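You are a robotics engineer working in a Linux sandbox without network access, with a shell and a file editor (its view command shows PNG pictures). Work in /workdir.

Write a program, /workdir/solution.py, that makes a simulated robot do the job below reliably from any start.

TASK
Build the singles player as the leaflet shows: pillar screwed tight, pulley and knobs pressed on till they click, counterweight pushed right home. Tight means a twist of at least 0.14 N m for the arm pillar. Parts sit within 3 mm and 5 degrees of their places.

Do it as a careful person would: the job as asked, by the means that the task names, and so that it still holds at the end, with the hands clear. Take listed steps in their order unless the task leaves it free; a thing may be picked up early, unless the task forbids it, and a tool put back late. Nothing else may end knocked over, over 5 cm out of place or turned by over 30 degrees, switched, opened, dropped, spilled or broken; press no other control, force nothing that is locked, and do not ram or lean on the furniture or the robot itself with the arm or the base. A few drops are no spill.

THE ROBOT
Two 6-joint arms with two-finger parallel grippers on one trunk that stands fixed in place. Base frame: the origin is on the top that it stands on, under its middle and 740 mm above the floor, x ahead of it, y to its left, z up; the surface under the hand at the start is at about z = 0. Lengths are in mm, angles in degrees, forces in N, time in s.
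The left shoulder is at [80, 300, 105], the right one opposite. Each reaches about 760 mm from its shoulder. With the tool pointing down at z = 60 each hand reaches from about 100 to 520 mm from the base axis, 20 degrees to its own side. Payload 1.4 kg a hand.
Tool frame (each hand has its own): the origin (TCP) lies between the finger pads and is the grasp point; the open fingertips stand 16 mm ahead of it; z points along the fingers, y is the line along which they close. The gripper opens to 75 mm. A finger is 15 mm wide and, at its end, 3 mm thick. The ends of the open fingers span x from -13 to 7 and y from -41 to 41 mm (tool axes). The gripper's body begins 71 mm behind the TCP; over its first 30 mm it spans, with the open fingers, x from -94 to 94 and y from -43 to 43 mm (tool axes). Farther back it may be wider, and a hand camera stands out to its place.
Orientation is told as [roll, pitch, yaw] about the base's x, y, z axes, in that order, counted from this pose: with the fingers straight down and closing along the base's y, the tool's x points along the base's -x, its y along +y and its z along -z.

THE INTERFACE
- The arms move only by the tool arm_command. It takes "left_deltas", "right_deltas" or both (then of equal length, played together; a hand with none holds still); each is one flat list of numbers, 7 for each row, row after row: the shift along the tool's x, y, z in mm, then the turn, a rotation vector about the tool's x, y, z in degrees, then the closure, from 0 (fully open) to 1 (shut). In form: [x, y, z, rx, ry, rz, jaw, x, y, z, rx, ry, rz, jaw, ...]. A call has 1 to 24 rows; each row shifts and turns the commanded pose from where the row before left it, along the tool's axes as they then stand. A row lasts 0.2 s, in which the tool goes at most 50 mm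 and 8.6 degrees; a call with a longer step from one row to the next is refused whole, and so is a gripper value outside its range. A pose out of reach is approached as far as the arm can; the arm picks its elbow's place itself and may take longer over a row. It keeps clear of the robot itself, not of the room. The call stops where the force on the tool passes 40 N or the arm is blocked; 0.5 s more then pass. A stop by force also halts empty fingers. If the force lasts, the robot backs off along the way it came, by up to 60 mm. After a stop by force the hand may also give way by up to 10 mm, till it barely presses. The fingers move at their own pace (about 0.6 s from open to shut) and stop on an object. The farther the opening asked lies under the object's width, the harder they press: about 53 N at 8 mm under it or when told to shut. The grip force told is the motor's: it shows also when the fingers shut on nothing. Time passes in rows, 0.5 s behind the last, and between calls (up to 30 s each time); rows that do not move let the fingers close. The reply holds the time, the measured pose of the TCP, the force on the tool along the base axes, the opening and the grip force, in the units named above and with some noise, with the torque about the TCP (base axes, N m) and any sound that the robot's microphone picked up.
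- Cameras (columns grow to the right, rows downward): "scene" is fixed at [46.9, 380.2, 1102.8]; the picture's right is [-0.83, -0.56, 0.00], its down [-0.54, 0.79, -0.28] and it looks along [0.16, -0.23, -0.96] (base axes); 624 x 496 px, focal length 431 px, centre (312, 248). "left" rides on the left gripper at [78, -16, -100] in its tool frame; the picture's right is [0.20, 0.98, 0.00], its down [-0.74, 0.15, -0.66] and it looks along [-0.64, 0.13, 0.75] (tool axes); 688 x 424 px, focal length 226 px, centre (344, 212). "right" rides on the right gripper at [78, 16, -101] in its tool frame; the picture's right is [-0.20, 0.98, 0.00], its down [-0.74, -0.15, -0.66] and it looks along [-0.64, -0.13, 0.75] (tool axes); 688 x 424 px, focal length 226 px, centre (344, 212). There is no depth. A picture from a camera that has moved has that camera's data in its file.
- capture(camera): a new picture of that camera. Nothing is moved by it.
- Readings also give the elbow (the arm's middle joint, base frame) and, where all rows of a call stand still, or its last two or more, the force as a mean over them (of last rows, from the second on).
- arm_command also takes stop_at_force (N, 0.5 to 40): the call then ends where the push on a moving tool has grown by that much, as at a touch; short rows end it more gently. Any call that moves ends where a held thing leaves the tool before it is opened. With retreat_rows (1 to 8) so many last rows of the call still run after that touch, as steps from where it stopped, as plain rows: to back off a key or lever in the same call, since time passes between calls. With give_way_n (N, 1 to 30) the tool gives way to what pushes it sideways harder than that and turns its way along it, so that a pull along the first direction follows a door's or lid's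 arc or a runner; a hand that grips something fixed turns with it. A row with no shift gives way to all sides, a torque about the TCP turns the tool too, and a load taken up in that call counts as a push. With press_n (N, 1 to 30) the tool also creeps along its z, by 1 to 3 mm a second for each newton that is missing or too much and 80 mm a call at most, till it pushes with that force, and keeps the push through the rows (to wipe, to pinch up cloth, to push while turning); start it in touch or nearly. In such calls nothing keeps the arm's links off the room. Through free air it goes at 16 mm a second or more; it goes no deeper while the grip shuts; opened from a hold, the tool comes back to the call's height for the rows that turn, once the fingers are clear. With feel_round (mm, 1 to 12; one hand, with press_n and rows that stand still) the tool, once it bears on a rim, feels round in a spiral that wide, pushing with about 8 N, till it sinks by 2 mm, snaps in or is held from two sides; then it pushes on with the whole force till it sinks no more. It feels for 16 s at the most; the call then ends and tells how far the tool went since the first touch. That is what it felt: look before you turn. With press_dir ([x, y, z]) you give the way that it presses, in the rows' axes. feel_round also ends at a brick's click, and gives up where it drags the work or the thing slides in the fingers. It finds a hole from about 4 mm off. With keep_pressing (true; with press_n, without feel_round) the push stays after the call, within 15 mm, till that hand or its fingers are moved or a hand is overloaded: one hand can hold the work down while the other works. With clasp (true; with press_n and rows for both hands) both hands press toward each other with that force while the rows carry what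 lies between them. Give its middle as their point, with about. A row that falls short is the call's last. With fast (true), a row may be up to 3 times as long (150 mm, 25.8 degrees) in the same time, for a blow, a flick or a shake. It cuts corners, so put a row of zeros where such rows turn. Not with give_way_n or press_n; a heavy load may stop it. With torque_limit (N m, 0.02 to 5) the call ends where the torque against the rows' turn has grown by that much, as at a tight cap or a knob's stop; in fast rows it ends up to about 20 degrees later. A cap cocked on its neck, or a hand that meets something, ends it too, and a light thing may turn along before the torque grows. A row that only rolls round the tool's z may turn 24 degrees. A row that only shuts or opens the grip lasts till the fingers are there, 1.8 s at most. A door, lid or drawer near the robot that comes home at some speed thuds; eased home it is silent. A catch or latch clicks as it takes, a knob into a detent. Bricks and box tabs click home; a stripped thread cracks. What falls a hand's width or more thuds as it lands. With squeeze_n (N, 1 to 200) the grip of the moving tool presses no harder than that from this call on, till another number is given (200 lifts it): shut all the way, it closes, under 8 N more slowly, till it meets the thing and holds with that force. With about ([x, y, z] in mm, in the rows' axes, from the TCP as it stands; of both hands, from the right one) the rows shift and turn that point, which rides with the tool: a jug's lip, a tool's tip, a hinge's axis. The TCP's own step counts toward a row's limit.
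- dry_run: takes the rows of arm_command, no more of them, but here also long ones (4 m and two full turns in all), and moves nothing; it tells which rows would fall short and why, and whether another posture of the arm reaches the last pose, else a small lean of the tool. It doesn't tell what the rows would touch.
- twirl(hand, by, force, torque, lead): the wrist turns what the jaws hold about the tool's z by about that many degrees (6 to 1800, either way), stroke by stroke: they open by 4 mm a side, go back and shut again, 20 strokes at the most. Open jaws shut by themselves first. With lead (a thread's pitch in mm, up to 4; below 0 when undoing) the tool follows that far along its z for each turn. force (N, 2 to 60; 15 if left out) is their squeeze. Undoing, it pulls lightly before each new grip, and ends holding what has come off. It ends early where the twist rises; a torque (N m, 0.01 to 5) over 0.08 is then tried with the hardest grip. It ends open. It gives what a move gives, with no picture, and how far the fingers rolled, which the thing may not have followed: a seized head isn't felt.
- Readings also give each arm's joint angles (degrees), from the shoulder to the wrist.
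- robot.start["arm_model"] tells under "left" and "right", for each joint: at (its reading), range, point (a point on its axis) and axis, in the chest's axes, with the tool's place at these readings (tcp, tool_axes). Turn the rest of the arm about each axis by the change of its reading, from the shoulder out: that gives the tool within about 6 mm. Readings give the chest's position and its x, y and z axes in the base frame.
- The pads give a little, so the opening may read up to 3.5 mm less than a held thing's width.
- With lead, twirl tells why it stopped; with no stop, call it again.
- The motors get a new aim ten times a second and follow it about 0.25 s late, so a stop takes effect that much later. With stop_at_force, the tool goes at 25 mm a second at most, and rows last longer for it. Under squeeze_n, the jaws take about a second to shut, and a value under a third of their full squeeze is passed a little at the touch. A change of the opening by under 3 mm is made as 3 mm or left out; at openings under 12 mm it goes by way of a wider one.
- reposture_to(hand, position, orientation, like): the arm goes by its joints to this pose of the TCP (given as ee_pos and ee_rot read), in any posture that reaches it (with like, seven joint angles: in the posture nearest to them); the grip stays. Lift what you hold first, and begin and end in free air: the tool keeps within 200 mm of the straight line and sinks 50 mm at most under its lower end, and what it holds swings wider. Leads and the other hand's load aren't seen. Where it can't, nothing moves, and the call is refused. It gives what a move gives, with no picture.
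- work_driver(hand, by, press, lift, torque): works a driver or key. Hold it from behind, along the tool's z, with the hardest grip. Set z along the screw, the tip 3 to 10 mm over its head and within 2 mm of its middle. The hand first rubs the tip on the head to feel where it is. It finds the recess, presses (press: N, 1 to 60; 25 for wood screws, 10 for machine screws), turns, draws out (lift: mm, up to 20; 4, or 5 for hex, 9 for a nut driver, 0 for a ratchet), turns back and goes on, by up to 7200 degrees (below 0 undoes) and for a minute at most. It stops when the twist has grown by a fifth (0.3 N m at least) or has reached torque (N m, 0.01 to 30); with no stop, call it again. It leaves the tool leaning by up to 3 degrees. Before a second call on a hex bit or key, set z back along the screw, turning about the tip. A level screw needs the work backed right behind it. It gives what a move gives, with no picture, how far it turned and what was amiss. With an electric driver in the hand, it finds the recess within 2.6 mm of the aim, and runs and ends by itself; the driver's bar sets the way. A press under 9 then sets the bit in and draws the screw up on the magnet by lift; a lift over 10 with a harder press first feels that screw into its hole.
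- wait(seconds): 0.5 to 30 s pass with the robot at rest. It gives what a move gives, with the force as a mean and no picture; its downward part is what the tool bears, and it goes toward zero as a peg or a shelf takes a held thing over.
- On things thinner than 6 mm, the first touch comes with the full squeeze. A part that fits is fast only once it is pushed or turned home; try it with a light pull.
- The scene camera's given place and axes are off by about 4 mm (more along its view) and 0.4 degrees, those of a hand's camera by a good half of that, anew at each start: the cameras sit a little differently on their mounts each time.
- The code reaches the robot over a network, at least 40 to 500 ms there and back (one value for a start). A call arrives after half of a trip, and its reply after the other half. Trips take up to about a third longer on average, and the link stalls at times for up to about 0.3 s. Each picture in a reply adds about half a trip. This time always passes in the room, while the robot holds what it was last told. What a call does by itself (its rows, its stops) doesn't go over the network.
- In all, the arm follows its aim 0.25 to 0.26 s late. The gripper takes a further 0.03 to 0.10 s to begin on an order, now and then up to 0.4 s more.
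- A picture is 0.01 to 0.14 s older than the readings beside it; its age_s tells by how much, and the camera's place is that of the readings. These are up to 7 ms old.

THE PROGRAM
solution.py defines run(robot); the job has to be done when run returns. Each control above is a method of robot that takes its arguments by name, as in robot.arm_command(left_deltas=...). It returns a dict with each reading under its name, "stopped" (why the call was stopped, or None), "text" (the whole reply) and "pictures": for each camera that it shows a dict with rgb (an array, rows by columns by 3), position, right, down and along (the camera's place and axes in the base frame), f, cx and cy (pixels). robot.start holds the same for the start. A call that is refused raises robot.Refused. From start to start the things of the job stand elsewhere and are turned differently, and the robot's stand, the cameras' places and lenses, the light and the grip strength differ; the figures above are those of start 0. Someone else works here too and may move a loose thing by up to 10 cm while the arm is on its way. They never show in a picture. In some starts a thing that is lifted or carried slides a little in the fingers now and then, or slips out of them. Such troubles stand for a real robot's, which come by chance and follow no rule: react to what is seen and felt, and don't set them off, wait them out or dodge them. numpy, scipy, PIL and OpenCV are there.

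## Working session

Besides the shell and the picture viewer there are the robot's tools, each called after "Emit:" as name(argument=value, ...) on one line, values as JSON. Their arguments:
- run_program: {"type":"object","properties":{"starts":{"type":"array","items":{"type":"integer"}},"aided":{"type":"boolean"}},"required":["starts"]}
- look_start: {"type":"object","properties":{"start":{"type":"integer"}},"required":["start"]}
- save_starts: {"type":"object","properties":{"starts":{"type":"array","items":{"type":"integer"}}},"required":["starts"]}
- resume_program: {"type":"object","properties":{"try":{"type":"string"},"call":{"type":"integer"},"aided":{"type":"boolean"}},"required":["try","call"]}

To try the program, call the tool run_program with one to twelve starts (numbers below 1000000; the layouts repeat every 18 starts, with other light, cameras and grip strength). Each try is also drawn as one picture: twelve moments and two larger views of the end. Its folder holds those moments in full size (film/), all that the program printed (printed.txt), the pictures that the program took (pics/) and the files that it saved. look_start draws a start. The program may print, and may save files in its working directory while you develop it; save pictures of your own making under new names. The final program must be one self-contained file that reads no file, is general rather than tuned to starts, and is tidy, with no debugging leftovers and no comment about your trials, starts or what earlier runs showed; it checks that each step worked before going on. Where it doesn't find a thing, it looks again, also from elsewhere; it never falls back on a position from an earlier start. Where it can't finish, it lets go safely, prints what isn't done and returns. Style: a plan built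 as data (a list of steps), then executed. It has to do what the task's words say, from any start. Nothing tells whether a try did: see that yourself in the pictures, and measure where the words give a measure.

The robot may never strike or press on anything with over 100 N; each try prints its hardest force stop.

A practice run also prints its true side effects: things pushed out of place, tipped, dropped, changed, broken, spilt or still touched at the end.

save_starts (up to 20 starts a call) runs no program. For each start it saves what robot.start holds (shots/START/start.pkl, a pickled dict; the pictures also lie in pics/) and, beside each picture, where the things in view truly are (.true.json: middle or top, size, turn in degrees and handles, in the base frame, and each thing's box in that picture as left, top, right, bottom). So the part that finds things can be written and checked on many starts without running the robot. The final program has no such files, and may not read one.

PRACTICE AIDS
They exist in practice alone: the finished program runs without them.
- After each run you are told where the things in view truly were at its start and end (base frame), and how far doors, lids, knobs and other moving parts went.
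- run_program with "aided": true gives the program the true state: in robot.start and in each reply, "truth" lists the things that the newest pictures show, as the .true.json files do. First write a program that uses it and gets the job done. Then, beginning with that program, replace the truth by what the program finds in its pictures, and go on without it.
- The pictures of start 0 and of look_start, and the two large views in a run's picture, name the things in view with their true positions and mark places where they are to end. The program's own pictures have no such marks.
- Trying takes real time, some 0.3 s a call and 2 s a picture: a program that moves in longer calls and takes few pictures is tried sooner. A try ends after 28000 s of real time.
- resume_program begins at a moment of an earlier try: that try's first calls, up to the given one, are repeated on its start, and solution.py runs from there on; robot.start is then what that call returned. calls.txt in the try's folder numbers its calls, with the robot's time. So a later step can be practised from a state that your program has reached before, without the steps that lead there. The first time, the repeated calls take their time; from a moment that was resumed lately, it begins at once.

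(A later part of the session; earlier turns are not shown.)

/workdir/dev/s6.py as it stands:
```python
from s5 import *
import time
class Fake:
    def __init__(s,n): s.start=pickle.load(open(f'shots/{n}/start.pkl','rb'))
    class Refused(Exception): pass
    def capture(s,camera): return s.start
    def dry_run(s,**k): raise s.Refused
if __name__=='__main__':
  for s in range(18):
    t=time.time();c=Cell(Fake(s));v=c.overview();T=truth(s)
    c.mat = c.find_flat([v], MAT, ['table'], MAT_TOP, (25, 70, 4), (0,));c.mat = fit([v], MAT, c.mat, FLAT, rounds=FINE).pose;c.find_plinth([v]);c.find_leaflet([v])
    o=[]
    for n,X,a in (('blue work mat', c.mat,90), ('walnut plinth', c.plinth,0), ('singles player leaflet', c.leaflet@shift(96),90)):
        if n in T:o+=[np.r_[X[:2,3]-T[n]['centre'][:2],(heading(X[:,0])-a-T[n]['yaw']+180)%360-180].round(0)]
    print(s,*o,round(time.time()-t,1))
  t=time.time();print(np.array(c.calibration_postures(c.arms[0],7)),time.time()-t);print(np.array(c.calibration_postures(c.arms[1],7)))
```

```bash
cd /workdir; cat src/e_cell.py
```

```text
# ---------------------------------------------------------------- the work cell: what stands where, and ways through it

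FLAT = (12, 12, .01, .01, .01, 3)       # the spread for a thing that lies level at a known height
GROUND = ('table', 'blue')
Sighting = namedtuple('Sighting', 'view name pose weight support')


def joint_path(arm, stations, step, swing):
    """Joint angles from station to station, slowing down at each."""
    path = []
    for a, b in zip(stations, stations[1:]):
        points = np.array([arm.frames(a + (b - a) * t)[-1][:3, 3] for t in np.linspace(0, 1, 4)])
        n = int(max(norm(np.diff(points, axis=0)).sum() / step, norm(b - a) / swing)) + 2
        t = np.arange(1, n + 1) / n
        path += list(a + (b - a) * (t - .12 * np.sin(2 * np.pi * t))[:, None])
    return path


def raised(arm, q, lift):
    """A posture like q with the hand higher; it draws in and tips outward as the joints demand."""
    foot, _, _, wrist, _ = arm.frames(q)
    out, _, up = unmove(foot, wrist[:3, 3]) + (-20, 0, lift)
    angles = arm.elbow(min(out, np.sqrt(max(500 ** 2 - up ** 2, 0))), up)
    return np.clip(np.r_[q[0], angles, q[1:4].sum() - angles.sum(), q[4:]], LOW + 2, HIGH - 2)


class Cell:
    def __init__(self, robot):
        self.robot = robot
        self.sounds = []        # the snaps and pops of the present step
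        self.arms = [Arm(robot, name, self.sounds) for name in ('left', 'right')]
        self.mat = self.plinth = self.leaflet = None
        self.loose = {}         # where the parts lie that are not built in
        self.built = []         # the steps that are done
        self.views = []         # the pictures that serve the calibration
        self.random = np.random.default_rng(0)

    def other(self, arm):
        return self.arms[arm is self.arms[0]]

    def assembly(self):
        return [solid for step in self.built for solid in placed(step.part.solids, self.plinth @ step.seat)]

    def fixtures(self):
        return [*placed(PLINTH, self.plinth), *self.assembly(), *placed(CRADLE, self.mat),
                *placed(LEAFLET, self.leaflet), *MAST, *FOOT_PLATES]

    def things(self, but=None):
        """The solids of all that stands on the mat and the table."""
        return self.fixtures() + [solid for part, X in self.loose.items() if part is not but
                                  for solid in placed(part.solids, X)]

    def on_mat(self, points):
        """How far inside the mat's edge these points lie."""
        beyond = abs(unmove(self.mat, points)[..., :2]) - MAT[0].posts[0]
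        return MAT[0].rounded - norm(np.maximum(beyond, 0)) - np.minimum(beyond.max(-1), 0)

    def ground(self, points):
        """The height of what a thing would rest on, at or under these points."""
        spots = np.asarray(points) * (1, 1, 0)
        return np.select([PLINTH[0].moved(self.plinth).gap(spots + 30 * UP) < 0,
                          CRADLE[0].moved(self.mat).gap(spots + 10 * UP) < 0, self.on_mat(spots) > 0],
                         [PLINTH_TOP, CRADLE_BED, MAT_TOP])

    def laid(self, part, attitude, spot):
        """The part's pose if it rests in that attitude with its middle over the spot."""
        X = shift(*spot[:2] - part.middle(attitude)[:2]) @ attitude
        return shift(z=float(self.ground(part.middle(X))) - part.lowest(X)) @ X

    def propped(self, part, X):
        """The pose in which the part, tipping downhill from X, leans on whatever stands higher under it."""
        for _ in range(2):
            dots = dots_of(placed(part.solids, X))
            middle, floor = dots.mean(0), self.ground(dots)
            if np.ptp(floor) == 0:
                break
            plane = np.c_[np.ones(len(dots)), (dots - middle)[:, :2]]
            lift, *slope = linprog([1, *-5 * unit(floor @ plane[:, 1:])], -plane, dots[:, 2] - floor,
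                                   bounds=[(None, None), (-.7, .7), (-.7, .7)]).x
            tip = twist([0, 0, lift, *np.degrees(np.arctan([slope[1], -slope[0], 0]))])
            X = shift(*middle) @ tip @ shift(*-middle) @ X
        return X

    def lies_low(self, part, X):
        """Whether the part lies level on the table or the mat, not on the plinth or on other things."""
        return abs(X[2, :3]).max() > .999 and part.lowest(X) < CRADLE_BED + 2

    def off_edge(self, part, X, margin):
        """Whether the part keeps that far from the mat's edge."""
        inside = self.on_mat(dots_of(placed(part.solids, X)))
        return inside.min() > margin or inside.max() < -margin

    def obstacles(self, arm, but=None, parked=False):
        hand, links = self.other(arm).body(PARKED if parked else None)
        return Obstacles([TABLE, *placed(MAT, self.mat), *self.things(but), *hand, *links])

    def room(self, arm, q, obstacles, enough, load=(), width=None):
        """The least gap between the arm, with what it holds, and all else."""
        hand, links = arm.body(q, width)
        load, own = placed(load, arm.tool(q)), Obstacles(links[:2])
        least = obstacles.room(hand + load + links[1:], enough)
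        return least if least < 0 else min(own.room(load, least), own.room(hand, least - LEEWAY, -LEEWAY) + LEEWAY)

    def route(self, arm, goal, load=(), margin=14.):
        """Stations in joint space that lead to the goal clear of everything."""
        obstacles, ends = self.obstacles(arm), (arm.q, goal)
        spots = [arm.tool(q)[:3, 3] for q in ends]
        snug = [self.room(arm, q, obstacles, margin, load) - 1.5 for q in ends]

        def free(stations, margin):
            path = joint_path(arm, stations, 9, 2.5)
            for i in np.argsort(np.arange(len(path)) % 5, kind='stable'):
                at = arm.tool(path[i])[:3, 3]
                need = min(margin, *(gap + max(0, norm(at - spot) - 35) / 4 for gap, spot in zip(snug, spots)))
                if self.room(arm, path[i], obstacles, need, load) < need:
                    return False
            return not any(arm.cramped(q) for q in path[::3]) or arm.allows(path, len(path) - 2)

        def arches():
            for lift in (0, 20, 45, 80, 130, 190):
                top = max(spot[2] for spot in spots) + lift
                for lifts in ((lift, lift), [top - spot[2] for spot in spots]):
                    yield [arm.q, *(raised(arm, q, up) for q, up in zip(ends, lifts) if up > 1), goal]

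        def detours():
            for _ in range(60):
                first, last = (raised(arm, q, self.random.uniform(20, 200)) for q in ends)
                between = self.random.normal(np.r_[(first[0] + last[0]) / 2, PARKED[1:]], (15, 15, 20, 15, 20, 50))
                yield [arm.q, first, np.clip(between, LOW + 3, HIGH - 3), last, goal]

        for ways, share in ((arches, 1), (arches, .6), (detours, .6), (arches, .3), (detours, .3)):
            for stations in ways():
                if free(stations, margin * share):
                    return stations
        raise Trouble(f'the {arm.name} arm finds no free way')

    def travel(self, arm, goal, load=(), margin=14.):
        if not arm.drive(joint_path(arm, self.route(arm, goal, load, margin), 36, 7)):
            raise Trouble(f'the {arm.name} arm was stopped on its way')

    def park(self, arm):
        if abs(arm.q - PARKED).max() > 3:
            self.travel(arm, PARKED)

    def look(self, arm):
        return arm.look(sum(self.other(arm).body(), []))

    def overview(self):
        view = Camera(self.robot, 'scene').capture()
        view.screens = [solid for arm in self.arms for solid in sum(arm.body(), [])]
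        return view

    # Finding the big things

    def find_flat(self, views, solids, against, z, spread, turns):
        """Where a big thing of one colour lies, from the patch of that colour."""
        proofs = [(view.eye, *view.evidence(solids[0].colour, against, 7)) for view in views]
        spots = np.vstack([eye + (far - eye)[votes > 0] * ((z - eye[2]) / (far[votes > 0, 2:] - eye[2]))
                           for eye, far, votes in proofs])
        if len(spots) < 20:
            raise Trouble(f'nothing {solids[0].colour} is in sight')

        def score(v):
            solid = solids[0].moved(shift(v[0], v[1], z) @ rz(v[2]))
            return sum(votes[solid.hides(eye, far)].sum() for eye, far, votes in proofs)

        x, y, yaw = max((best_of(score, (*np.median(spots, axis=0)[:2], yaw), spread) for yaw in turns), key=score)
        return shift(x, y, z) @ rz(yaw)

    def find_leaflet(self, views):
        proofs = [(view.eye, *view.evidence('white', GROUND + ('black',), 9)) for view in views]

        def pose(v):
            return levelled(self.mat, 0) @ shift(183 + np.clip(v[0], -25, 25), v[1]) @ rz(np.clip(v[2], -5, 5))

        def score(v):
            solid = LEAFLET[0].moved(pose(v))
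            return sum(votes[solid.hides(eye, far)].sum() for eye, far, votes in proofs)

        self.leaflet = pose(best_of(score, (0, 0, 0), (5, 70, 1))) @ shift(-6)     # rather too near than too far

    def get_bearings(self):
        """Lifts the arms, looks about, and finds the mat, the plinth and the leaflet roughly."""
        for arm in self.arms:
            arm.drive(joint_path(arm, [arm.q, raised(arm, arm.q, 90), np.r_[arm.q[0], PARKED[1:]]], 36, 7))
        for azimuth in (35, -5, PARKED[0]):
            for arm in self.arms:
                arm.drive(joint_path(arm, [arm.q, np.r_[azimuth, PARKED[1:]]], 36, 7))
                self.views.append(self.look(arm))
        views = [*self.views, self.overview()]
        self.mat = self.find_flat(views, MAT, ['table'], MAT_TOP, (25, 70, 4), (0,))
        self.plinth = self.find_flat(views, PLINTH, GROUND, PLINTH_TOP, (30, 30, 20), (0, 60, 120))
        self.find_leaflet(views)

    # Calibration

    def lookouts(self, arm):
        """Many postures that keep the hand high, each with its camera's pose."""
        found = []
        for q in self.random.uniform((-110, -45, 50, 25, 50, -112), (110, 45, 130, 85, 130, 112), (9000, 6)):
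            tool = arm.tool(q)
            camera = tool @ arm.mount
            if 140 < tool[2, 3] < 300 and tool[2, 2] < -.65 and camera[2, 2] < -.45 and camera[2, 3] > 200:
                found.append((q, camera))
        return found

    @staticmethod
    def in_frame(camera, points):
        """Which points a hand's camera at that pose has in its picture, past the gripper."""
        p = unmove(camera, points)
        across, down = abs(p[..., 0]) / np.maximum(p[..., 2], 1), p[..., 1] / np.maximum(p[..., 2], 1)
        return (across < 1.4) & (abs(down) < .86) & ((down < -.15) | (across > .9))

    def calibration_postures(self, arm, count):
        """Postures as unlike as can be that all show the plinth from nearby."""
        corners = move(self.plinth, [(x, y, 0) for x in (-125, 0, 125) for y in (-100, 0, 100)])
        rated = sorted(self.lookouts(arm), key=lambda pair: norm(pair[1][:3, 3] - self.plinth[:3, 3])
                       - 45 * self.in_frame(pair[1], corners).sum())
        obstacles = self.obstacles(arm, parked=True)
        pool = np.array(list(itertools.islice(
            (q for q, _ in rated if self.room(arm, q, obstacles, 45) >= 45 and not arm.cramped(q)), 150)))
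        chosen = [pool[0]]
        while len(chosen) < count:
            apart = [norm((pool - q) / (1.5, 1, 1, 1, 1, 3)) for q in chosen]
            chosen.append(pool[np.argmax(np.min(apart, axis=0))])
        return sorted(chosen, key=lambda q: q[5])

    def sighting(self, view, name, rough):
        """The plinth's or the mat's pose in a picture's own frame, with the weight that it deserves."""
        solids, X = {'plinth': (PLINTH, self.plinth), 'mat': (MAT, self.mat)}[name]
        screens = placed(PLINTH[:1] * (name == 'mat'), self.plinth) + placed(LEAFLET, self.leaflet) + MAST
        if rough:
            far, votes = view.evidence('brown', GROUND, 9)

            def tried(v, X=X):
                return view.T @ twist(np.r_[0, 0, 0, v[:3]]) @ inv(view.T) @ shift(*v[3:5]) @ X @ rz(v[5])

            usual = np.array([3, 3, 3, 12, 12, 4])
            X = tried(best_of(lambda v: votes[solids[0].moved(tried(v)).hides(view.eye, far)].sum()
                              - np.square(v / usual).sum(), 0 * usual, usual))
        spread = (12, 12, 12, 2, 2, 2) if rough else (5, 5, 5, 1, 1, 1)
        seen = fit([view], solids, X, spread, view.T, screens=screens)
        scatter = np.linalg.inv(seen.info + 1e-5 * np.eye(6)) + np.diag(np.repeat((.5, .15), 3) ** 2)
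        return Sighting(view, name, inv(view.T) @ seen.pose, np.linalg.cholesky(np.linalg.inv(scatter)).T,
                        seen.support * (seen.count > 60))

    def adjust(self, sightings):
        """Finds the arms' errors and the plinth's and mat's places that explain the sightings best."""
        sightings = [seen for seen in sightings if seen.support > .45]
        if len({seen.view.arm for seen in sightings}) < 2:
            raise Trouble('the plinth was not seen well enough')

        def unpack(x):
            return ({arm: x[14 * i:14 * i + 14] for i, arm in enumerate(self.arms)},
                    {'plinth': shift(*x[28:30], PLINTH_TOP) @ rz(x[30]), 'mat': shift(*x[31:33], MAT_TOP) @ rz(x[33])})

        def misses(x):
            errors, marks = unpack(x)
            out = [weight @ untwist(inv(view.arm.tool(view.q, errors[view.arm]) @ view.arm.mount)
                                    @ marks[name] @ inv(pose)) for view, name, pose, weight, _ in sightings]
            out = [miss / np.sqrt(1 + norm(miss) / 6) for miss in out]
            for arm in self.arms:
                drift = arm.tool(arm.home, errors[arm]) - arm.frames(arm.home)[-1]
                out += [(errors[arm] - USUAL_ERRORS) / ERROR_SPREAD, drift[:3, 3] / 4]
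            return np.concatenate(out)

        start = np.concatenate([*(arm.errors for arm in self.arms),
                                *((X[0, 3], X[1, 3], heading(X[:, 0])) for X in (self.plinth, self.mat))])
        errors, marks = unpack(least_squares(misses, start, x_scale='jac', ftol=1e-4).x)
        self.plinth, self.mat = marks['plinth'], marks['mat']
        for arm in self.arms:
            arm.errors = errors[arm]
        for view in self.views:
            view.arm.aim_view(view)

    def calibrate(self):
        for arm in self.arms:
            for q in self.calibration_postures(arm, 6):
                self.travel(arm, q, margin=40)
                self.views.append(self.look(arm))
            self.travel(arm, PARKED, margin=40)
        self.work_out_errors()

    def work_out_errors(self):
        for arm in self.arms:
            arm.find_mount([view for view in self.views if view.arm is arm])
        for view in self.views:
            view.arm.aim_view(view)
        either_way = []
        for self.plinth in (self.plinth, self.plinth @ rz(180)):
            either_way.append((self.plinth, [self.sighting(view, 'plinth', True) for view in self.views]))
        self.plinth, sightings = max(either_way, key=lambda way: sum(seen.support for seen in way[1]))
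        self.adjust(sightings)
        self.mat = self.find_flat(self.views[::2], MAT, ['table'], MAT_TOP, (25, 70, 4), (0,))
        self.mat = fit(self.views[::2], MAT, self.mat, FLAT, screens=self.things()).pose
        self.find_leaflet(self.views)
        for _ in range(2):
            self.adjust([self.sighting(view, name, False) for view in self.views for name in ('plinth', 'mat')])
```

```bash
cd /workdir; cat src/f_find.py; cat dev/cj.py; cat dev/ed.py
```

```text
# ---------------------------------------------------------------- finding the loose parts

SEARCH_ORDER = [PLATTER, TONE_ARM, HUB, ADAPTER, IDLER, BEARING, VOLUME_KNOB, SPEED_KNOB, PULLEY, REST, WEIGHT, PILLAR]
Pattern = namedtuple('Pattern', 'ways steps levels colours weights')
Find = namedtuple('Find', 'merit pose support')
MERIT = attrgetter('merit')
PLAUSIBLE, SURE = .56, .77      # merits of a find


def samples(solids, heights):
    """Points at these heights in the solids, which count for their colours, and round them, which count against."""
    dots = dots_of(solids)
    spans = (np.arange(low - 8, high + 8, 2.) for low, high in zip(dots.min(0)[:2], dots.max(0)))
    grid = np.array(list(itertools.product(*spans, heights)))
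    gaps = np.array([solid.gap(grid) for solid in solids])
    colours = np.array([NAMES.index(solid.colour) for solid in solids])[gaps.argmin(0)]
    zones, present, rows = ((gaps.min(0) < -1, 1), (abs(gaps.min(0) - 5.5) < 2, -.7)), np.unique(colours), []
    for colour, (where, weight) in itertools.product(present, zones):
        points = np.random.default_rng(0).permutation(grid[where & (colours == colour)])[:80]
        rows += [(*point, colour, weight / len(points) / len(present)) for point in points]
    rows = np.array(rows)
    return rows[:, :3], rows[:, 3].astype(int), rows[:, 4]


class Chart:
    """The colours that the pictures agree on, on a grid at two heights over the ground."""
    PITCH, LEVELS = 2.5, (4., 12.)

    def __init__(self, cell, views, spots):
        self.corner = spots.min(0)[:2] - 110
        counts = ((np.ptp(spots, axis=0)[:2] + 220) / self.PITCH).astype(int)
        flat = self.corner + self.PITCH * np.moveaxis(np.indices(counts), 0, -1)
        floor = np.dstack([flat, cell.ground(np.dstack([flat, 0 * flat[..., 0]]))])
        self.points = np.array([floor + level * UP for level in self.LEVELS])
        points, screens = self.points.reshape(-1, 3), cell.fixtures()
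        votes = np.zeros((len(points), len(NAMES)), np.float32)
        on_table = (abs(points[:, 1] - cell.mat[1, 3]) < TABLE_END) & (points[:, 0] > -55)
        for view in views:
            near = np.flatnonzero(on_table & (norm(points - view.eye) < 600))
            near = near[view.sees(points[near], screens)]
            u, v = view.pixels(points[near]).round().astype(int).T
            votes[near, view.names[v, u]] += np.square(300 / norm(points[near] - view.eye))
        self.shares = (votes @ LIKENESS / (votes.sum(1, keepdims=True) + .1)).reshape(*self.points.shape[:3], -1)

    def blank(self, solids):
        """Wipes out what these solids account for."""
        for solid in solids:
            near = norm(self.points - solid.centre) < solid.radius + 4
            near[near] = solid.gap(self.points[near]) < 4
            self.shares[near] = 0

    def pattern(self, part, attitude):
        """The part's samples as steps on the grid, for each of its turns."""
        X = shift(*-part.middle(attitude)[:2], -part.lowest(attitude)) @ attitude
        points, colours, weights = samples(placed(part.solids, X), self.LEVELS)
        turns = [rz(yaw) for yaw in part.yaws(attitude, 5 if part.folds else 15)]
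        steps = np.array([np.round(move(T, points)[:, :2] / self.PITCH) for T in turns]).astype(int)
        return Pattern([T @ attitude for T in turns], steps, np.searchsorted(self.LEVELS, points[:, 2]), colours, weights)

    def rough_match(self, pattern):
        """How well the pattern matches at each cell, on average over its turns."""
        reach, match = abs(pattern.steps).max(), 0
        for level, colour in set(zip(pattern.levels, pattern.colours)):
            own = (pattern.levels == level) & (pattern.colours == colour)
            kernel = np.zeros((2 * reach + 1,) * 2, np.float32)
            np.add.at(kernel, tuple(np.moveaxis(pattern.steps[:, own] + reach, -1, 0)), pattern.weights[own])
            match += cv2.filter2D(self.shares[level, ..., colour], -1, kernel, borderType=cv2.BORDER_CONSTANT)
        return match / len(pattern.ways)

    def best_turns(self, pattern, cells):
        """The turns of the pattern that match best at any of these cells, as (score, attitude, spot)."""
        at = np.clip(cells[:, None] + pattern.steps[:, None], 0, np.array(self.shares.shape[1:3]) - 1)
        scores = self.shares[pattern.levels, at[..., 0], at[..., 1], pattern.colours] @ pattern.weights
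        best = scores.max(1)
        tops = [k for k in np.argsort(-best) if best[k] >= max(best[k - 1], best[(k + 1) % len(best)])][:3]
        return [(best[k], pattern.ways[k], self.corner + self.PITCH * cells[scores[k].argmax()]) for k in tops]

    def guesses(self, part):
        """The likeliest places of the part, each as a list of the attitudes and spots to try there."""
        patterns = [self.pattern(part, attitude) for attitude in part.attitudes()]
        match = np.max([self.rough_match(pattern) for pattern in patterns], axis=0)
        peaks = np.argwhere((match == cv2.dilate(match, np.ones((11, 11)))) & (match > max(.02, .3 * match.max())))
        around, places = np.array(list(itertools.product(range(-3, 4), repeat=2))), []
        for peak in sorted(peaks, key=lambda peak: -match[tuple(peak)])[:30]:
            options = [option for pattern in patterns for option in self.best_turns(pattern, peak + around)]
            top = max(score for score, _, _ in options)
            places.append((top, [(way, spot) for score, way, spot in options if score > .7 * top]))
        return [options for top, options in sorted(places, key=lambda place: -place[0]) if top > .1]


class Finder(Cell):
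    def open_spots(self):
        """A grid over the table, where a part might lie."""
        spots = np.array(list(itertools.product(range(-50, 560, 30), range(-570, 571, 30), [0.])))
        spots += np.c_[0 * spots[:, 0], self.mat[1, 3] + 0 * spots[:, 0], 0 * spots[:, 0]]
        spots[:, 2] = self.ground(spots) + 10
        return spots[np.min([solid.gap(spots) for solid in self.fixtures()], axis=0) > 6]

    def clearness(self, arm, q, spots):
        """How well the arm's camera shows each spot from that posture, from 0 to 1."""
        camera = arm.tool(q) @ arm.mount
        rays = unmove(camera, spots)
        steep = (camera[2, 3] - spots[:, 2]) / norm(rays)
        worth = self.in_frame(camera, spots) * np.minimum(330 / norm(rays) * np.minimum(steep + .3, 1), 1) ** 3
        seen = np.flatnonzero(worth > .1)
        for solid in [*placed(PLINTH[:1], self.plinth), *MAST, *arm.body(q)[1][:2], self.other(arm).body(PARKED)[1][0]]:
            worth[seen] *= ~solid.hides(camera[:3, 3], spots[seen], 8)
        return worth

    def survey(self, spots, known=()):
        """Takes pictures till each spot has been seen well from two places, counting the known ones."""
        lack = 1.3 - sum(self.clearness(view.arm, view.q, spots) for view in known) * np.ones(len(spots))
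        offers = [(arm, q, self.clearness(arm, q, spots)) for arm in self.arms for q, _ in self.lookouts(arm)]
        obstacles, chosen = {arm: self.obstacles(arm, parked=True) for arm in self.arms}, []
        while len(chosen) < 14:
            gains = [np.minimum(worth, np.maximum(lack, 0)) @ np.maximum(lack, 0) for _, _, worth in offers]
            if max(gains) < min(1.5, len(spots) / 20):
                break
            arm, q, worth = offers.pop(np.argmax(gains))
            if self.room(arm, q, obstacles[arm], 45) >= 45 and not arm.cramped(q):
                chosen.append((arm, q))
                lack -= worth
        views = []
        for arm in self.arms:
            for q in sorted((q for own, q in chosen if own is arm), key=lambda q: q[0]):
                self.park(self.other(arm))
                self.travel(arm, q, margin=40)
                views.append(self.look(arm))
        return views

    def refind_plinth(self):
        """Finds the plinth after it has been moved."""
        was = self.plinth
        views = self.survey(move(was, [(x, y, 12) for x in range(-210, 211, 60) for y in range(-180, 181, 60)]))
        rough = self.find_flat(views, PLINTH, GROUND, PLINTH_TOP, (30, 30, 20), heading(was[:, 0]) + np.r_[-60, 0, 60])
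        model = PLINTH + placed(self.assembly(), inv(was))
        self.plinth = max((fit(views, model, rough @ rz(yaw), FLAT) for yaw in (0, 180)), key=SUPPORT).pose

    def rated(self, views, part, seen, screens):
        """A fit's merit, by the part's edges and by its colours."""
        contrasts = [view.contrast(placed(part.solids, seen.pose), screens) for view in views]
        contrasts = [value for value in contrasts if value is not None]
        return .65 * seen.support + .35 * np.mean(contrasts) if contrasts and seen.count >= 40 else 0.

    def settled(self, views, part, attitude, spot, rounds):
        """The part's best fit near the spot, lying flat or leaning off an edge."""
        X, screens = self.laid(part, attitude, spot), self.things(part)
        seen, start = fit(views, part.solids, X, (6, 6, .5, .05, .05, 10), None, rounds, screens, .02), X
        for Y in (self.propped(part, Y) for Y in (X, seen.pose)):
            if norm(Y[2, :3] - X[2, :3]) > .02:
                leaning = fit(views, part.solids, Y, (6, 6, 2.5, 6, 6, 10), None, rounds, screens, .02)
                seen, start = (leaning, Y) if leaning.support > seen.support + .04 else (seen, start)
        merit = self.rated(views, part, seen, screens) - .03 * (X[2, 2] < .5)
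        return Find(merit, shift(z=part.lowest(start) - part.lowest(seen.pose)) @ seen.pose, seen.support)

    def perched(self, views, part, X, spread):
        """The part's best fit near X if it rests on other things, at whatever height and slant."""
        things = self.things(part)
        seen = fit(views, part.solids, X, spread, screens=things, swell=.005)
        gap = Obstacles([TABLE, *placed(MAT, self.mat), *things]).room(placed(part.solids, seen.pose), 9, -9)
        return Find((self.rated(views, part, seen, things) - .04) * (abs(gap) < 7), seen.pose, seen.support)

    @staticmethod
    def by_colour(views, part, X):
        """The pose near X, free in all directions, that matches the part's colours best."""
        solids, middle = placed(part.solids, X), part.middle(X)
        points, colours, weights = samples(solids, np.arange(part.lowest(X) + 2, dots_of(solids)[:, 2].max(), 3))

        def pose(v):
            return shift(*middle) @ twist(v) @ shift(*-middle)

        def score(v):
            pixels = [np.clip(view.pixels(move(pose(v), points)), 0, view.size - 1).round().astype(int) for view in views]
            return sum(LIKENESS[view.names[at[:, 1], at[:, 0]], colours] @ weights for view, at in zip(views, pixels))

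        return pose(best_of(score, (0, 0, 15, 0, 0, 0), (25, 25, 15, 12, 12, 30), 14, 300)) @ X

    def nearest_views(self, views, point):
        showing = [view for view in views if view.sees(point[None], self.things())[0]]
        return sorted(showing, key=lambda view: norm(view.eye - point))[:4]

    def find(self, part, views, chart, hint=None):
        """The best of the fits at the places that the chart suggests; the weight is first looked for in its cradle."""
        best, places = Find(0., None, 0.), chart.guesses(part)
        cradle = [(levelled(self.mat, 0) @ ry(90), move(self.mat, CRADLE[0].centre))]
        for place in [cradle] * (part is WEIGHT) + places:
            nearest = self.nearest_views(views, part.middle(self.laid(part, *place[0])))
            best = max(best, *(self.settled(nearest, part, *guess, COARSE[2:6]) for guess in place), key=MERIT)
            if best.merit > (PLAUSIBLE if place is cradle else SURE):
                return best
        starts = [place[0] for place in places[:4]] + [(way, hint) for way in part.attitudes()[:2] if hint is not None]
        for X in (self.laid(part, *start) for start in starts if best.merit < PLAUSIBLE + .1):
            nearest = self.nearest_views(views, part.middle(X) + 40 * UP)
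            best = max(best, self.perched(nearest, part, self.by_colour(nearest, part, X), (6, 6, 6, 6, 6, 8)), key=MERIT)
        return best

    def seek(self, parts, around=None, known=()):
        """Looks for these parts, the large ones first: round the given point, and then all over the table."""
        for reach in [160] * (around is not None) + [None]:
            spots = self.open_spots()
            spots = spots[norm(spots - around * (1, 1, 0)) < reach] if reach else spots
            views, known = [*known, *self.survey(spots, known)], ()
            chart = Chart(self, views, spots)
            chart.blank([solid for part, X in self.loose.items() for solid in placed(part.solids, X)])
            for part in sorted(parts, key=SEARCH_ORDER.index):
                merit, X, _ = self.find(part, views, chart, around)
                if merit > PLAUSIBLE:
                    self.loose[part] = X
                    chart.blank(placed(part.solids, X))
            parts = [part for part in parts if part not in self.loose]
            if not parts:
                break

    def study(self, view, part):
        """Corrects a loose part's pose by a close picture."""
        X = self.loose[part]
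        attitude, spot = untilted(X), part.middle(X)
        best = self.settled([view], part, attitude, spot, COARSE)
        if not self.lies_low(part, X):
            best = max(best, self.perched([view], part, X, (5, 5, 2.5, 3, 3, 5)), key=MERIT)
        for ways, wanted in (([attitude], 1 if part is REST else SURE), (part.attitudes(), SURE - .08)):
            if best.merit < wanted:
                best = max(best, *(self.settled([view], part, rz(yaw) @ way, spot, COARSE)
                                   for way in ways for yaw in part.yaws(way, 30)), key=MERIT)
        if best.merit < PLAUSIBLE and (best.support < .6 or best.merit < .4):      # shiny metal shows little colour
            raise Astray(f'the {part.name} is not where it was')
        self.loose[part] = best.pose
from ch import *
import glob
def load(k):
    for f in sorted(glob.glob('/workdir/dev/ds/ch_02[23]*.pkl')):
        for c in pickle.load(open(f,'rb')):
            if c['k']==k: yield c
def truth_pose(r,part):
    t=r['t'];R=rz(t['yaw'])
    if part is WEIGHT: R=R@rx(-90)
    X=r['G']@shift(*t['centre'])@R@shift(*-mid_of(part))
    if part is TONE_ARM and X[:3,0]@r['plinth'][:3,0]<0: X=r['G']@shift(*t['centre'])@R@rz(180)@shift(*-mid_of(part))
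    return X
def play(ch,inspect,rng):
    step=PLAN[ch['k']];part=step.part;first=next(r for r in ch['rows'] if r['both'])
    if first['t']['tilt']%90>3 and first['t']['tilt']<87 or first['t']['tilt']>100: return []
    X=truth_pose(first,part);T=first['tool']
    X=T@shift(*rng.normal(size=3)*(1,.3,1))@inv(T)@X@rz(rng.uniform(-10,10)*(part is TONE_ARM))
    class A:
        def tool(s,q=None): return s.T
    b=Builder.__new__(Builder);arm=A();b.taken=b.held=Hold(arm,X,inv(X)@T,part.width(0),0);out=[]
    for r in ch['rows']:
        arm.T=r['tool'];v=view_of(r)
        scr=placed(PLINTH,r['P'])+[s for st in PLAN[:ch['k']] for s in placed(st.part.solids,r['P']@st.seat)] if r['both'] else ()
        b.plinth=r.get('P',first['P'])
        try: f=inspect(b,v,part,scr)
        except Trouble as e: out.append((r['n'],None));continue
        if r['both'] and r['sup']>.55:
            e=move(f.pose,mid_of(part))-move(r['G'],r['t']['centre']);fx=unit(arm.T[:3,0]*(1,1,0));fy=np.cross(UP,fx)
            tilt=angle_between(f.pose[:3,2],r['G'][:3,2]);tilt=min(tilt,180-tilt)
            yaw=offset(part,f.pose,truth_pose(r,part))[5] if part in (TONE_ARM,REST) else 0
            out.append((r['n'],np.array([e@fx,e@fy,e[2],tilt-r['t']['tilt'],yaw,f.support])))
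    return out
def report(ks,variants,show=2.5):
    for k in ks:
        res={n:([],[]) for n in variants}
        for i,ch in enumerate(load(k)):
            for name,ins in variants.items():
                E,bad=res[name]
                for o in play(ch,ins,np.random.default_rng(i)):
                    if o[1] is None: bad.append(f"{ch['run'][-2:]}:{o[0]} ASTRAY");continue
                    E.append(o[1])
                    if norm(o[1][:2])>show or abs(o[1][3])>4 or abs(o[1][4])>2.5: bad.append(f"{ch['run'][-2:]}:{o[0]}{o[1][:5].round(0).astype(int)}")
        for name,(E,bad) in res.items():
            if E: E=np.array(E);print(PLAN[k].part.name[-7:],name,len(E),'med',np.median(E,0),'mad',1.5*np.median(abs(E-np.median(E,0)),0)[:5],*bad[:7],len(bad),flush=True)
def new(self, view, part, screens=()):
    T = self.held.arm.tool(view.q)
    def refit(X, spread, about=T, rounds=COARSE, swell=.005):
        return fit([view], part.solids, X, spread, about, rounds, screens, swell)
    def better(old, new, by):
        return new if new.support * min(1, 1.1 * new.count / max(old.count, 1)) > old.support + by else old
    was = T @ inv(self.held.grip)
    seen = refit(was, (2, 1, 2, .1, .1, .1), T, COARSE if self.held is self.taken else COARSE[4:], .022)
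    if part is TONE_ARM:
        for yaw in (0, -7, 7):
            seen = better(seen, refit(was @ rz(yaw), (1.5, 1.5, 1.5, 1, 1, 4), was), .01)
    seen = better(seen, refit(seen.pose if part is TONE_ARM else was, (8, 1.5, 8, .1, .1, .1)), .05)
    starts = [seen.pose] + [T @ shift(z=slide) @ ry(swing) @ inv(self.taken.grip)
                            for slide in (0, 7) for swing in (-20, 0, 20) if seen.support < .4]
    seen = better(seen, max((refit(X, (6, 1.5, 6, 2, 8, 2)) for X in starts), key=SUPPORT), .1)
    if seen.support < .25:
        raise Trouble(f'the {part.name} is not to be seen in the fingers')
    self.held = replace(self.held, grip=inv(seen.pose) @ T)
    return seen
if __name__=='__main__':
    report(list(map(int,sys.argv[1:])),{'old':Builder.inspect,'new':new})
def sub(f,a,b):
    s=open(f).read()
    assert s.count(a)==1,(f,a,s.count(a))
    open(f,'w').write(s.replace(a,b))
A,B,C,D,E,F,G,H=['/workdir/src/'+n+'.py' for n in 'a_geom b_kit c_sight d_arm e_cell f_find g_plan h_job'.split()]
L='/workdir/dev/log.py'
```

```bash
cd /workdir; cat dev/hook.py dev/log.py; ls runs | tail -14; grep -n -i "platter" runs/023_start67/log.txt | head -5; cat dev/s9.py
```

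```text
# ======== development hook
import pickle as _pk, time as _time
np.set_printoptions(suppress=True, precision=2, linewidth=200)
_LOG = []
def say(*a, end='\n', **k):
    t = ' '.join(map(str, a)) + end; _LOG.append(t)
    if ECHO: print(t, end='')
    else: open('log.txt', 'a').write(t)
ECHO = not __import__('os').path.exists('solution.py') or __name__ in ('solution', 'solh', '__main__')
class Spy:
    def __init__(s, robot):
        s.r = robot; s.start = robot.start; s.Refused = robot.Refused; s.log = []; s.cks = {}; s.n0 = 0; s.truth = {}; s.last = robot.start; s.t0 = _time.time()
        s.note(robot.start)
    @property
    def n(s): return s.n0 + len(s.log)
    def checkpoint(s, c):
        arms = [{k: copy.deepcopy(v) for k, v in a.__dict__.items() if k not in ("robot", "camera_body", "camera", "sounds")} | dict(blues=[np.vstack(a.camera.samples)[::30]] * 12) for a in c.arms]
        s.cks[s.n] = dict(arms=arms, mat=c.mat, plinth=c.plinth, leaflet=c.leaflet, loose={p.name: X for p, X in c.loose.items()}, built=len(c.built), truth=copy.deepcopy(s.truth))
        say(f'== checkpoint {s.n}: built {len(c.built)}')
    def restore(s, folder, n, cls):
        ck = _pk.load(open(folder + '/data.pkl', 'rb'))['cks'][n]; s.n0 = n
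        c = cls.__new__(cls); st = s.start; s.start = _pk.load(open('/workdir/shots/0/start.pkl', 'rb')); c.__init__(s); s.start = st
        for a, d in zip(c.arms, ck['arms']): a.__dict__.update(d); a.camera.samples = d['blues']
        c.mat, c.plinth, c.leaflet, c.built = ck['mat'], ck['plinth'], ck['leaflet'], PLAN[:ck['built']]
        c.loose = {p: ck['loose'][p.name] for p in PARTS if p.name in ck['loose']}; s.truth = ck['truth']
        if 't' not in s.last: s.last = dict(t=0)
        return c
    def note(s, r):
        for t in r.get('truth') or []: s.truth[t['name']] = t
    def __getattr__(s, name):
        def call(**k):
            r = getattr(s.r, name)(**k); s.note(r)
            if 't' in r: s.last = r
            s.log.append((name, k, {a: b for a, b in r.items() if a != 'pictures'}, {c: {a: b for a, b in p.items() if a != 'rgb'} for c, p in r.get('pictures', {}).items()}))
            extra = [l for l in r['text'].split('\n') if not re.match(r'(t:|head|left_|right_|chest|left joints|right joints|stops so far)', l)]
            if r['stopped']: extra.append('STOPPED ' + r['stopped'][:90])
            if extra and name not in ('capture', 'dry_run'): say(f'   [{s.n}]', name, *[f'{a}={b}' for a, b in k.items() if 'deltas' not in a and a != 'press_dir'], ':', ' | '.join(extra))
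            return r
        return call
    def save(s, **more):
        _pk.dump(dict(log=s.log, cks=s.cks, n0=s.n0, start={a: b for a, b in s.start.items() if a != 'pictures'}, **more), open('data.pkl', 'wb'))
        print('calls', len(s.log), 'pictures', sum(l[0] == 'capture' for l in s.log), 'wall', round(_time.time() - s.t0), 'cpu', round(_time.process_time()), 'sim', s.last['t'])
def true_pose(part, t, cell):
    c = np.array(t['centre'], float); R = rz(t['yaw'])
    if t['tilt'] > 60: R = R @ (rx(-90) if part is WEIGHT else ry(-90))
    elif t['tilt'] > 3:
        g = np.array([cell.on_mat(c + d) - cell.on_mat(c - d) for d in np.eye(3)[:2]]); R = rz(heading(g)) @ ry(-t['tilt'])
    P = dots_of(part.solids)
    return shift(*c) @ R @ shift(*-(P.min(0) + P.max(0)) / 2)
def true_fix(c, T):
    t = T['walnut plinth']; c.plinth = shift(*t['centre'][:2], PLINTH_TOP) @ rz(t['yaw'])
    t = T['counterweight']; t = T.get('blue work mat', dict(centre=[t['centre'][0], t['centre'][1] + 275])); c.mat = shift(*t['centre'][:2], MAT_TOP)
    t = T.get('singles player leaflet', dict(centre=[t['centre'][0] + 280, t['centre'][1]], yaw=-90)); c.leaflet = shift(*t['centre'][:2]) @ rz(t['yaw'] + 90) @ shift(-96)
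class Replay:
    """Gives back the replies of an earlier try."""
    class Refused(Exception): pass
    def __init__(s, folder, n=0):
        import glob
        d = _pk.load(open(folder + '/data.pkl', 'rb')); s.log = d['log']; s.i = n - d['n0']; s.folder = folder
        files = sorted(glob.glob(folder + '/pics/*.png'), key=lambda f: int(f.split('/')[-1].split('_')[0]))
        s.start = dict(d['start'], pictures={})
        for f in files:
            if f.split('/')[-1].startswith('000_'):
                import json; s.start['pictures'][f.split('_')[-1][:-4]] = dict({k: np.array(v) for k, v in json.load(open(f[:-3] + 'json')).items()}, rgb=cv2.imread(f)[..., ::-1].copy())
        shots = [i for i, l in enumerate(s.log) if l[0] == 'capture']
        s.files = dict(zip(shots, files[len(files) - len(shots):]))
    def __getattr__(s, name):
        def call(**k):
            if s.i >= len(s.log): raise SystemExit('end of log')
            n, _, r, pics = s.log[s.i]
            if n != name: raise SystemExit(f'diverged at {s.i}: {name} for {n}')
            r = dict(r, pictures={c: dict(p, rgb=cv2.imread(s.files[s.i])[..., ::-1].copy()) for c, p in pics.items()}); s.i += 1
            return r
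        return call


def _r(x, n=1): return np.round(np.asarray(x, float), n) + 0
def _true(c, part, extra=False):
    T = c.robot.truth; t = T.get(part.name)
    if not t or 'walnut plinth' not in T: return ''
    p = T['walnut plinth']; P = shift(*p['centre'][:2], PLINTH_TOP) @ rz(p['yaw'])
    seat = P @ _SEATS[part.name]; D = dots_of(part.solids)
    rel = np.array(t['centre']) - move(seat, (D.min(0) + D.max(0)) / 2)
    return f" TRUE {t['centre'] if norm(rel) > 70 else 'rel' + str(_r(rel @ seat[:3, :3]))} yaw {t['yaw']} tilt {t['tilt']}" + (f" plinth {p['centre'][:2]} {p['yaw']}" if extra else '')
_SEATS = {s.part.name: s.seat for s in PLAN}
def _line(c, what, *a): say(f'[{c.robot.n} t{c.robot.last["t"]:.0f}] {what}', *a)
def _wrap(cls, name):
    def deco(after):
        f = getattr(cls, name)
        def g(self, *a, **k):
            r = f(self, *a, **k); after(self, r, *a, **k); return r
        setattr(cls, name, g)
    return deco
_M = []; _T = []
_fit = fit
_F = []
def fit(*a, **k):
    r = _fit(*a, **k); _F.append(r); del _F[:-12]; return r
@_wrap(Finder, 'rated')
def _(c, r, views, part, seen, screens): _M.append((r, seen.support))
_study0 = Finder.study
def _study(c, view, part):
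    X = c.loose[part]; _M.clear()
    try: _study0(c, view, part)
    finally: _line(c, 'study', part.name.split()[-1], 'merit', _r(max(_M), 2), 'change', _r(offset(part, c.loose[part], X)) if part in c.loose else 'GONE', 'at', _r(part.middle(c.loose.get(part, X)), 0), round(angle_between(c.loose.get(part, X)[:3, 2], UP)), _true(c, part))
Finder.study = _study
@_wrap(Finder, 'find')
def _(c, r, part, views, chart, hint=None): _line(c, 'find', part.name, len(views), _r(r.merit, 2), *([_r(part.middle(r.pose), 0), round(angle_between(r.pose[:3, 2], UP))] if r.merit else []), _true(c, part))
@_wrap(Builder, 'inspect')
def _(c, r, view, part, screens=()):
    T = c.held.arm.tool(view.q); _line(c, '  held', 'sup', _r(r.support, 2), r.count, 'slid', _r(untwist(inv(T) @ r.pose @ c.taken.grip)), _true(c, part) if screens else '')
_seat0 = Builder.sight_seat
def _seat(c, view, step, screens):
    P = c.plinth; _F.clear(); r = None
    try: r = _seat0(c, view, step, screens); return r
    finally: _line(c, '  seat', 'sup', _r([f.support for f in _F], 2), _r(untwist(inv(P @ step.seat) @ r)) if r is not None else 'GONE')
Builder.sight_seat = _seat
_check0 = Builder.check
def _check(c, step, arm):
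    _M.clear(); r = None
    try: r = _check0(c, step, arm); return r
    finally: _line(c, 'check', step.part.name.split()[-1], 'merit', _r(max(_M or [0]), 2), _r(offset(step.part, *r)) if r else 'GONE', 'fast', c.fast, _true(c, step.part, True))
Builder.check = _check
@_wrap(Builder, 'grasp')
def _(c, r, part, hold): _line(c, 'grasp', hold.arm.name, 'lean', round(angle_between(-hold.tool[:3, 2], UP)), 'width', _r(hold.arm.width - hold.width), 'miss', _r(untwist(inv(hold.tool) @ hold.arm.tool())))
@_wrap(Arm, 'push')
def _(a, r, goal, way, most, beyond=1.5): say(f'    [{a.robot.n}] push', most, 'short', _r(r), 'miss', _r(untwist(inv(goal) @ a.tool())), 'f', a.robot.last[a.name + '_force'], *a.sounds)
@_wrap(Arm, 'creep')
def _(a, r, goal, way, until):
    m = (a.tool() - goal)[:3, 3]; s = -m @ way; say(f'    [{a.robot.n}] creep', until, r, 'short', _r(s), 'lateral', _r((m + s * way) @ goal[:3, :3]), 'rot', _r(untwist(inv(goal) @ a.tool())[3:]))
@_wrap(Builder, 'enter')
def _(c, r, step, goal, way): _line(c, 'enter', _r(r), 'of', step.travel)
@_wrap(Builder, 'stroke')
def _(c, r, hold, seat, span, squeeze, torque, pace): _line(c, 'stroke', span, squeeze, torque, '->', r[0], r[1], *([c.look(hold.arm) and _true(c, PILLAR, True)] if LOOKS and squeeze > 50 else []))
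@_wrap(Builder, 'squeeze')
def _(c, r, step): _line(c, 'squeezed', c.fast)
@_wrap(Arm, 'grip')
def _(a, r, width, **k):
    if k.get('squeeze_n') == 45: say('    width', a.width)
@_wrap(Planner, 'next_carry')
def _(p, r, X): _line(p.cell, 'plan', p.part.name, r[0].arm.name, 'final' if r[2] else 'to ' + str(_r(r[1].pose[:3, 3], 0)), 'cost', _r([r[0].cost, r[1].cost]), 'q', _r(r[0].arm.solve(r[0].tool), 0), _r(r[0].arm.solve(r[1].tool), 0))
_recover0 = Builder.recover
def _recover(c, step, trouble):
    _line(c, 'TROUBLE', step.part.name, trouble); _T.append(1); 'purpose' not in str(trouble) and len(_T) < 14 and print('T', c.robot.n, step.part.name.split()[-1], trouble); _recover0(c, step, trouble)
    if c.robot.last['t'] - c.t0 > CAP: raise _Skip
class _Skip(Exception): pass
CAP = 420
Builder.recover = _recover
_carry0 = Builder.carry_out
def _carry(c, step):
    c.robot.checkpoint(c); c.t0 = c.robot.last['t']
    if step.part is WEIGHT and PLAN[8] not in c.built or step.part is TONE_ARM and not (PLAN[6] in c.built and PLAN[7] in c.built) or c.t0 > 2200: return print('LEFT OUT', step.part.name)
    try: _carry0(c, step)
    except (_Skip, Trouble) as e:
        print('FAILED', step.part.name, e); say('FAILED', step.part.name, e)
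        if c.held: raise Trouble('held')
Builder.carry_out = _carry
_prepare0 = Builder.prepare
def _prepare(c):
    if RESUME:
        d = c.robot.restore(*RESUME, Builder); c.__dict__.update(d.__dict__); PLAN[:] = PLAN[len(c.built):]; return
    _prepare0(c); T = c.robot.truth
    if 'walnut plinth' in T:
        p = T['walnut plinth']; G = c.plinth @ inv(shift(*p['centre'][:2], PLINTH_TOP) @ rz(p['yaw']))
        say('gauge', untwist(inv(c.plinth) @ G @ c.plinth), *[_r(a.errors) for a in c.arms])
    if STEPS: PLAN[:] = [PLAN[i] for i in STEPS]
Builder.prepare = _prepare
STEPS = RESUME = None
LOOKS = True
_run = run
def run(robot):
    spy = Spy(robot)
    try: _run(spy)
    finally:
        if not isinstance(robot, Replay): spy.save()
022_start56
022_start57
023_start58
023_start59
023_start60
023_start61
023_start62
023_start63
023_start64
023_start65
023_start66
023_start67
023_start68
023_start75
1:[80 t240] find spoked platter 31 0.86 [368. 567.  13.] 0  TRUE [368.0, 565.0, 13.0] yaw 89.0 tilt 0
3:[80 t240] find platter hub 31 0.85 [140. 443.   5.] 0  TRUE [139.0, 441.0, 10.0] yaw 37.0 tilt 0
32:[129 t332] plan platter hub left final cost [0. 0.] q [-66. -17. 142.  45.  90.  15.] [  6.   0. 115.  56.  87.   1.]
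79:[243 t484] plan spoked platter left final cost [0. 0.] q [-41.  34.  82.  57.  84. -36.] [  6.   0. 113.  58.  87.   1.]
80:[245 t492] study platter merit [0.86 0.81] change [ 0.5  1.   0.   0.  -0.1  0.6] at [369. 568.  13.] 0  TRUE [368.0, 565.0, 13.0] yaw 89.0 tilt 0
from s6 import *
def world(s):
    c=Builder(Fake(s));T=truth(s);true_fix(c,T)
    for p in PARTS:
        if p.name in T:
            X=true_pose(p,T[p.name],c);c.loose[p]=X if 3<T[p.name]['tilt']<60 or p is WEIGHT else c.laid(p,X,p.middle(X))
    return c
def lean(h): T=h.tool;return int(round(np.degrees(np.arcsin(T[2,0]))))
if __name__=='__main__':
  for s in map(int,sys.argv[1:]):
    c=world(s);out=[];t=time.time()
    for st in PLAN:
        o=st.part.name.split()[-1][:5]+':'
        if st.part in c.loose:
          for n in range(4):
            try: a,b,fin=Planner(c,st).next_carry(c.loose[st.part])
            except Trouble as e: o+='!!'+str(e);break
            o+=f'{a.arm.name[0].upper()}{lean(a)}/{lean(b)}'+('' if fin else f'@{b.pose[0,3]:.0f},{b.pose[1,3]:.0f}>')
            if fin:break
            X=b.pose;c.loose[st.part]=c.laid(st.part,untilted(squared(st.part,X) if X[2,2]<.7 else X),st.part.middle(X))
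          try:
            if st.how=='squeeze': h=Planner(c,st).pinch(19);o+=f'+{h.arm.name[0]}{lean(h)}'
            if st.how=='screw': h=Planner(c,st).strokes();o+=f'+{h[0].arm.name[0]}{lean(h[0])}x{len(h)}'
          except Trouble as e: o+='!!'+str(e)
          del c.loose[st.part]
        c.built.append(st);out.append(o)
    print(s,*out,round(time.time()-t))
```

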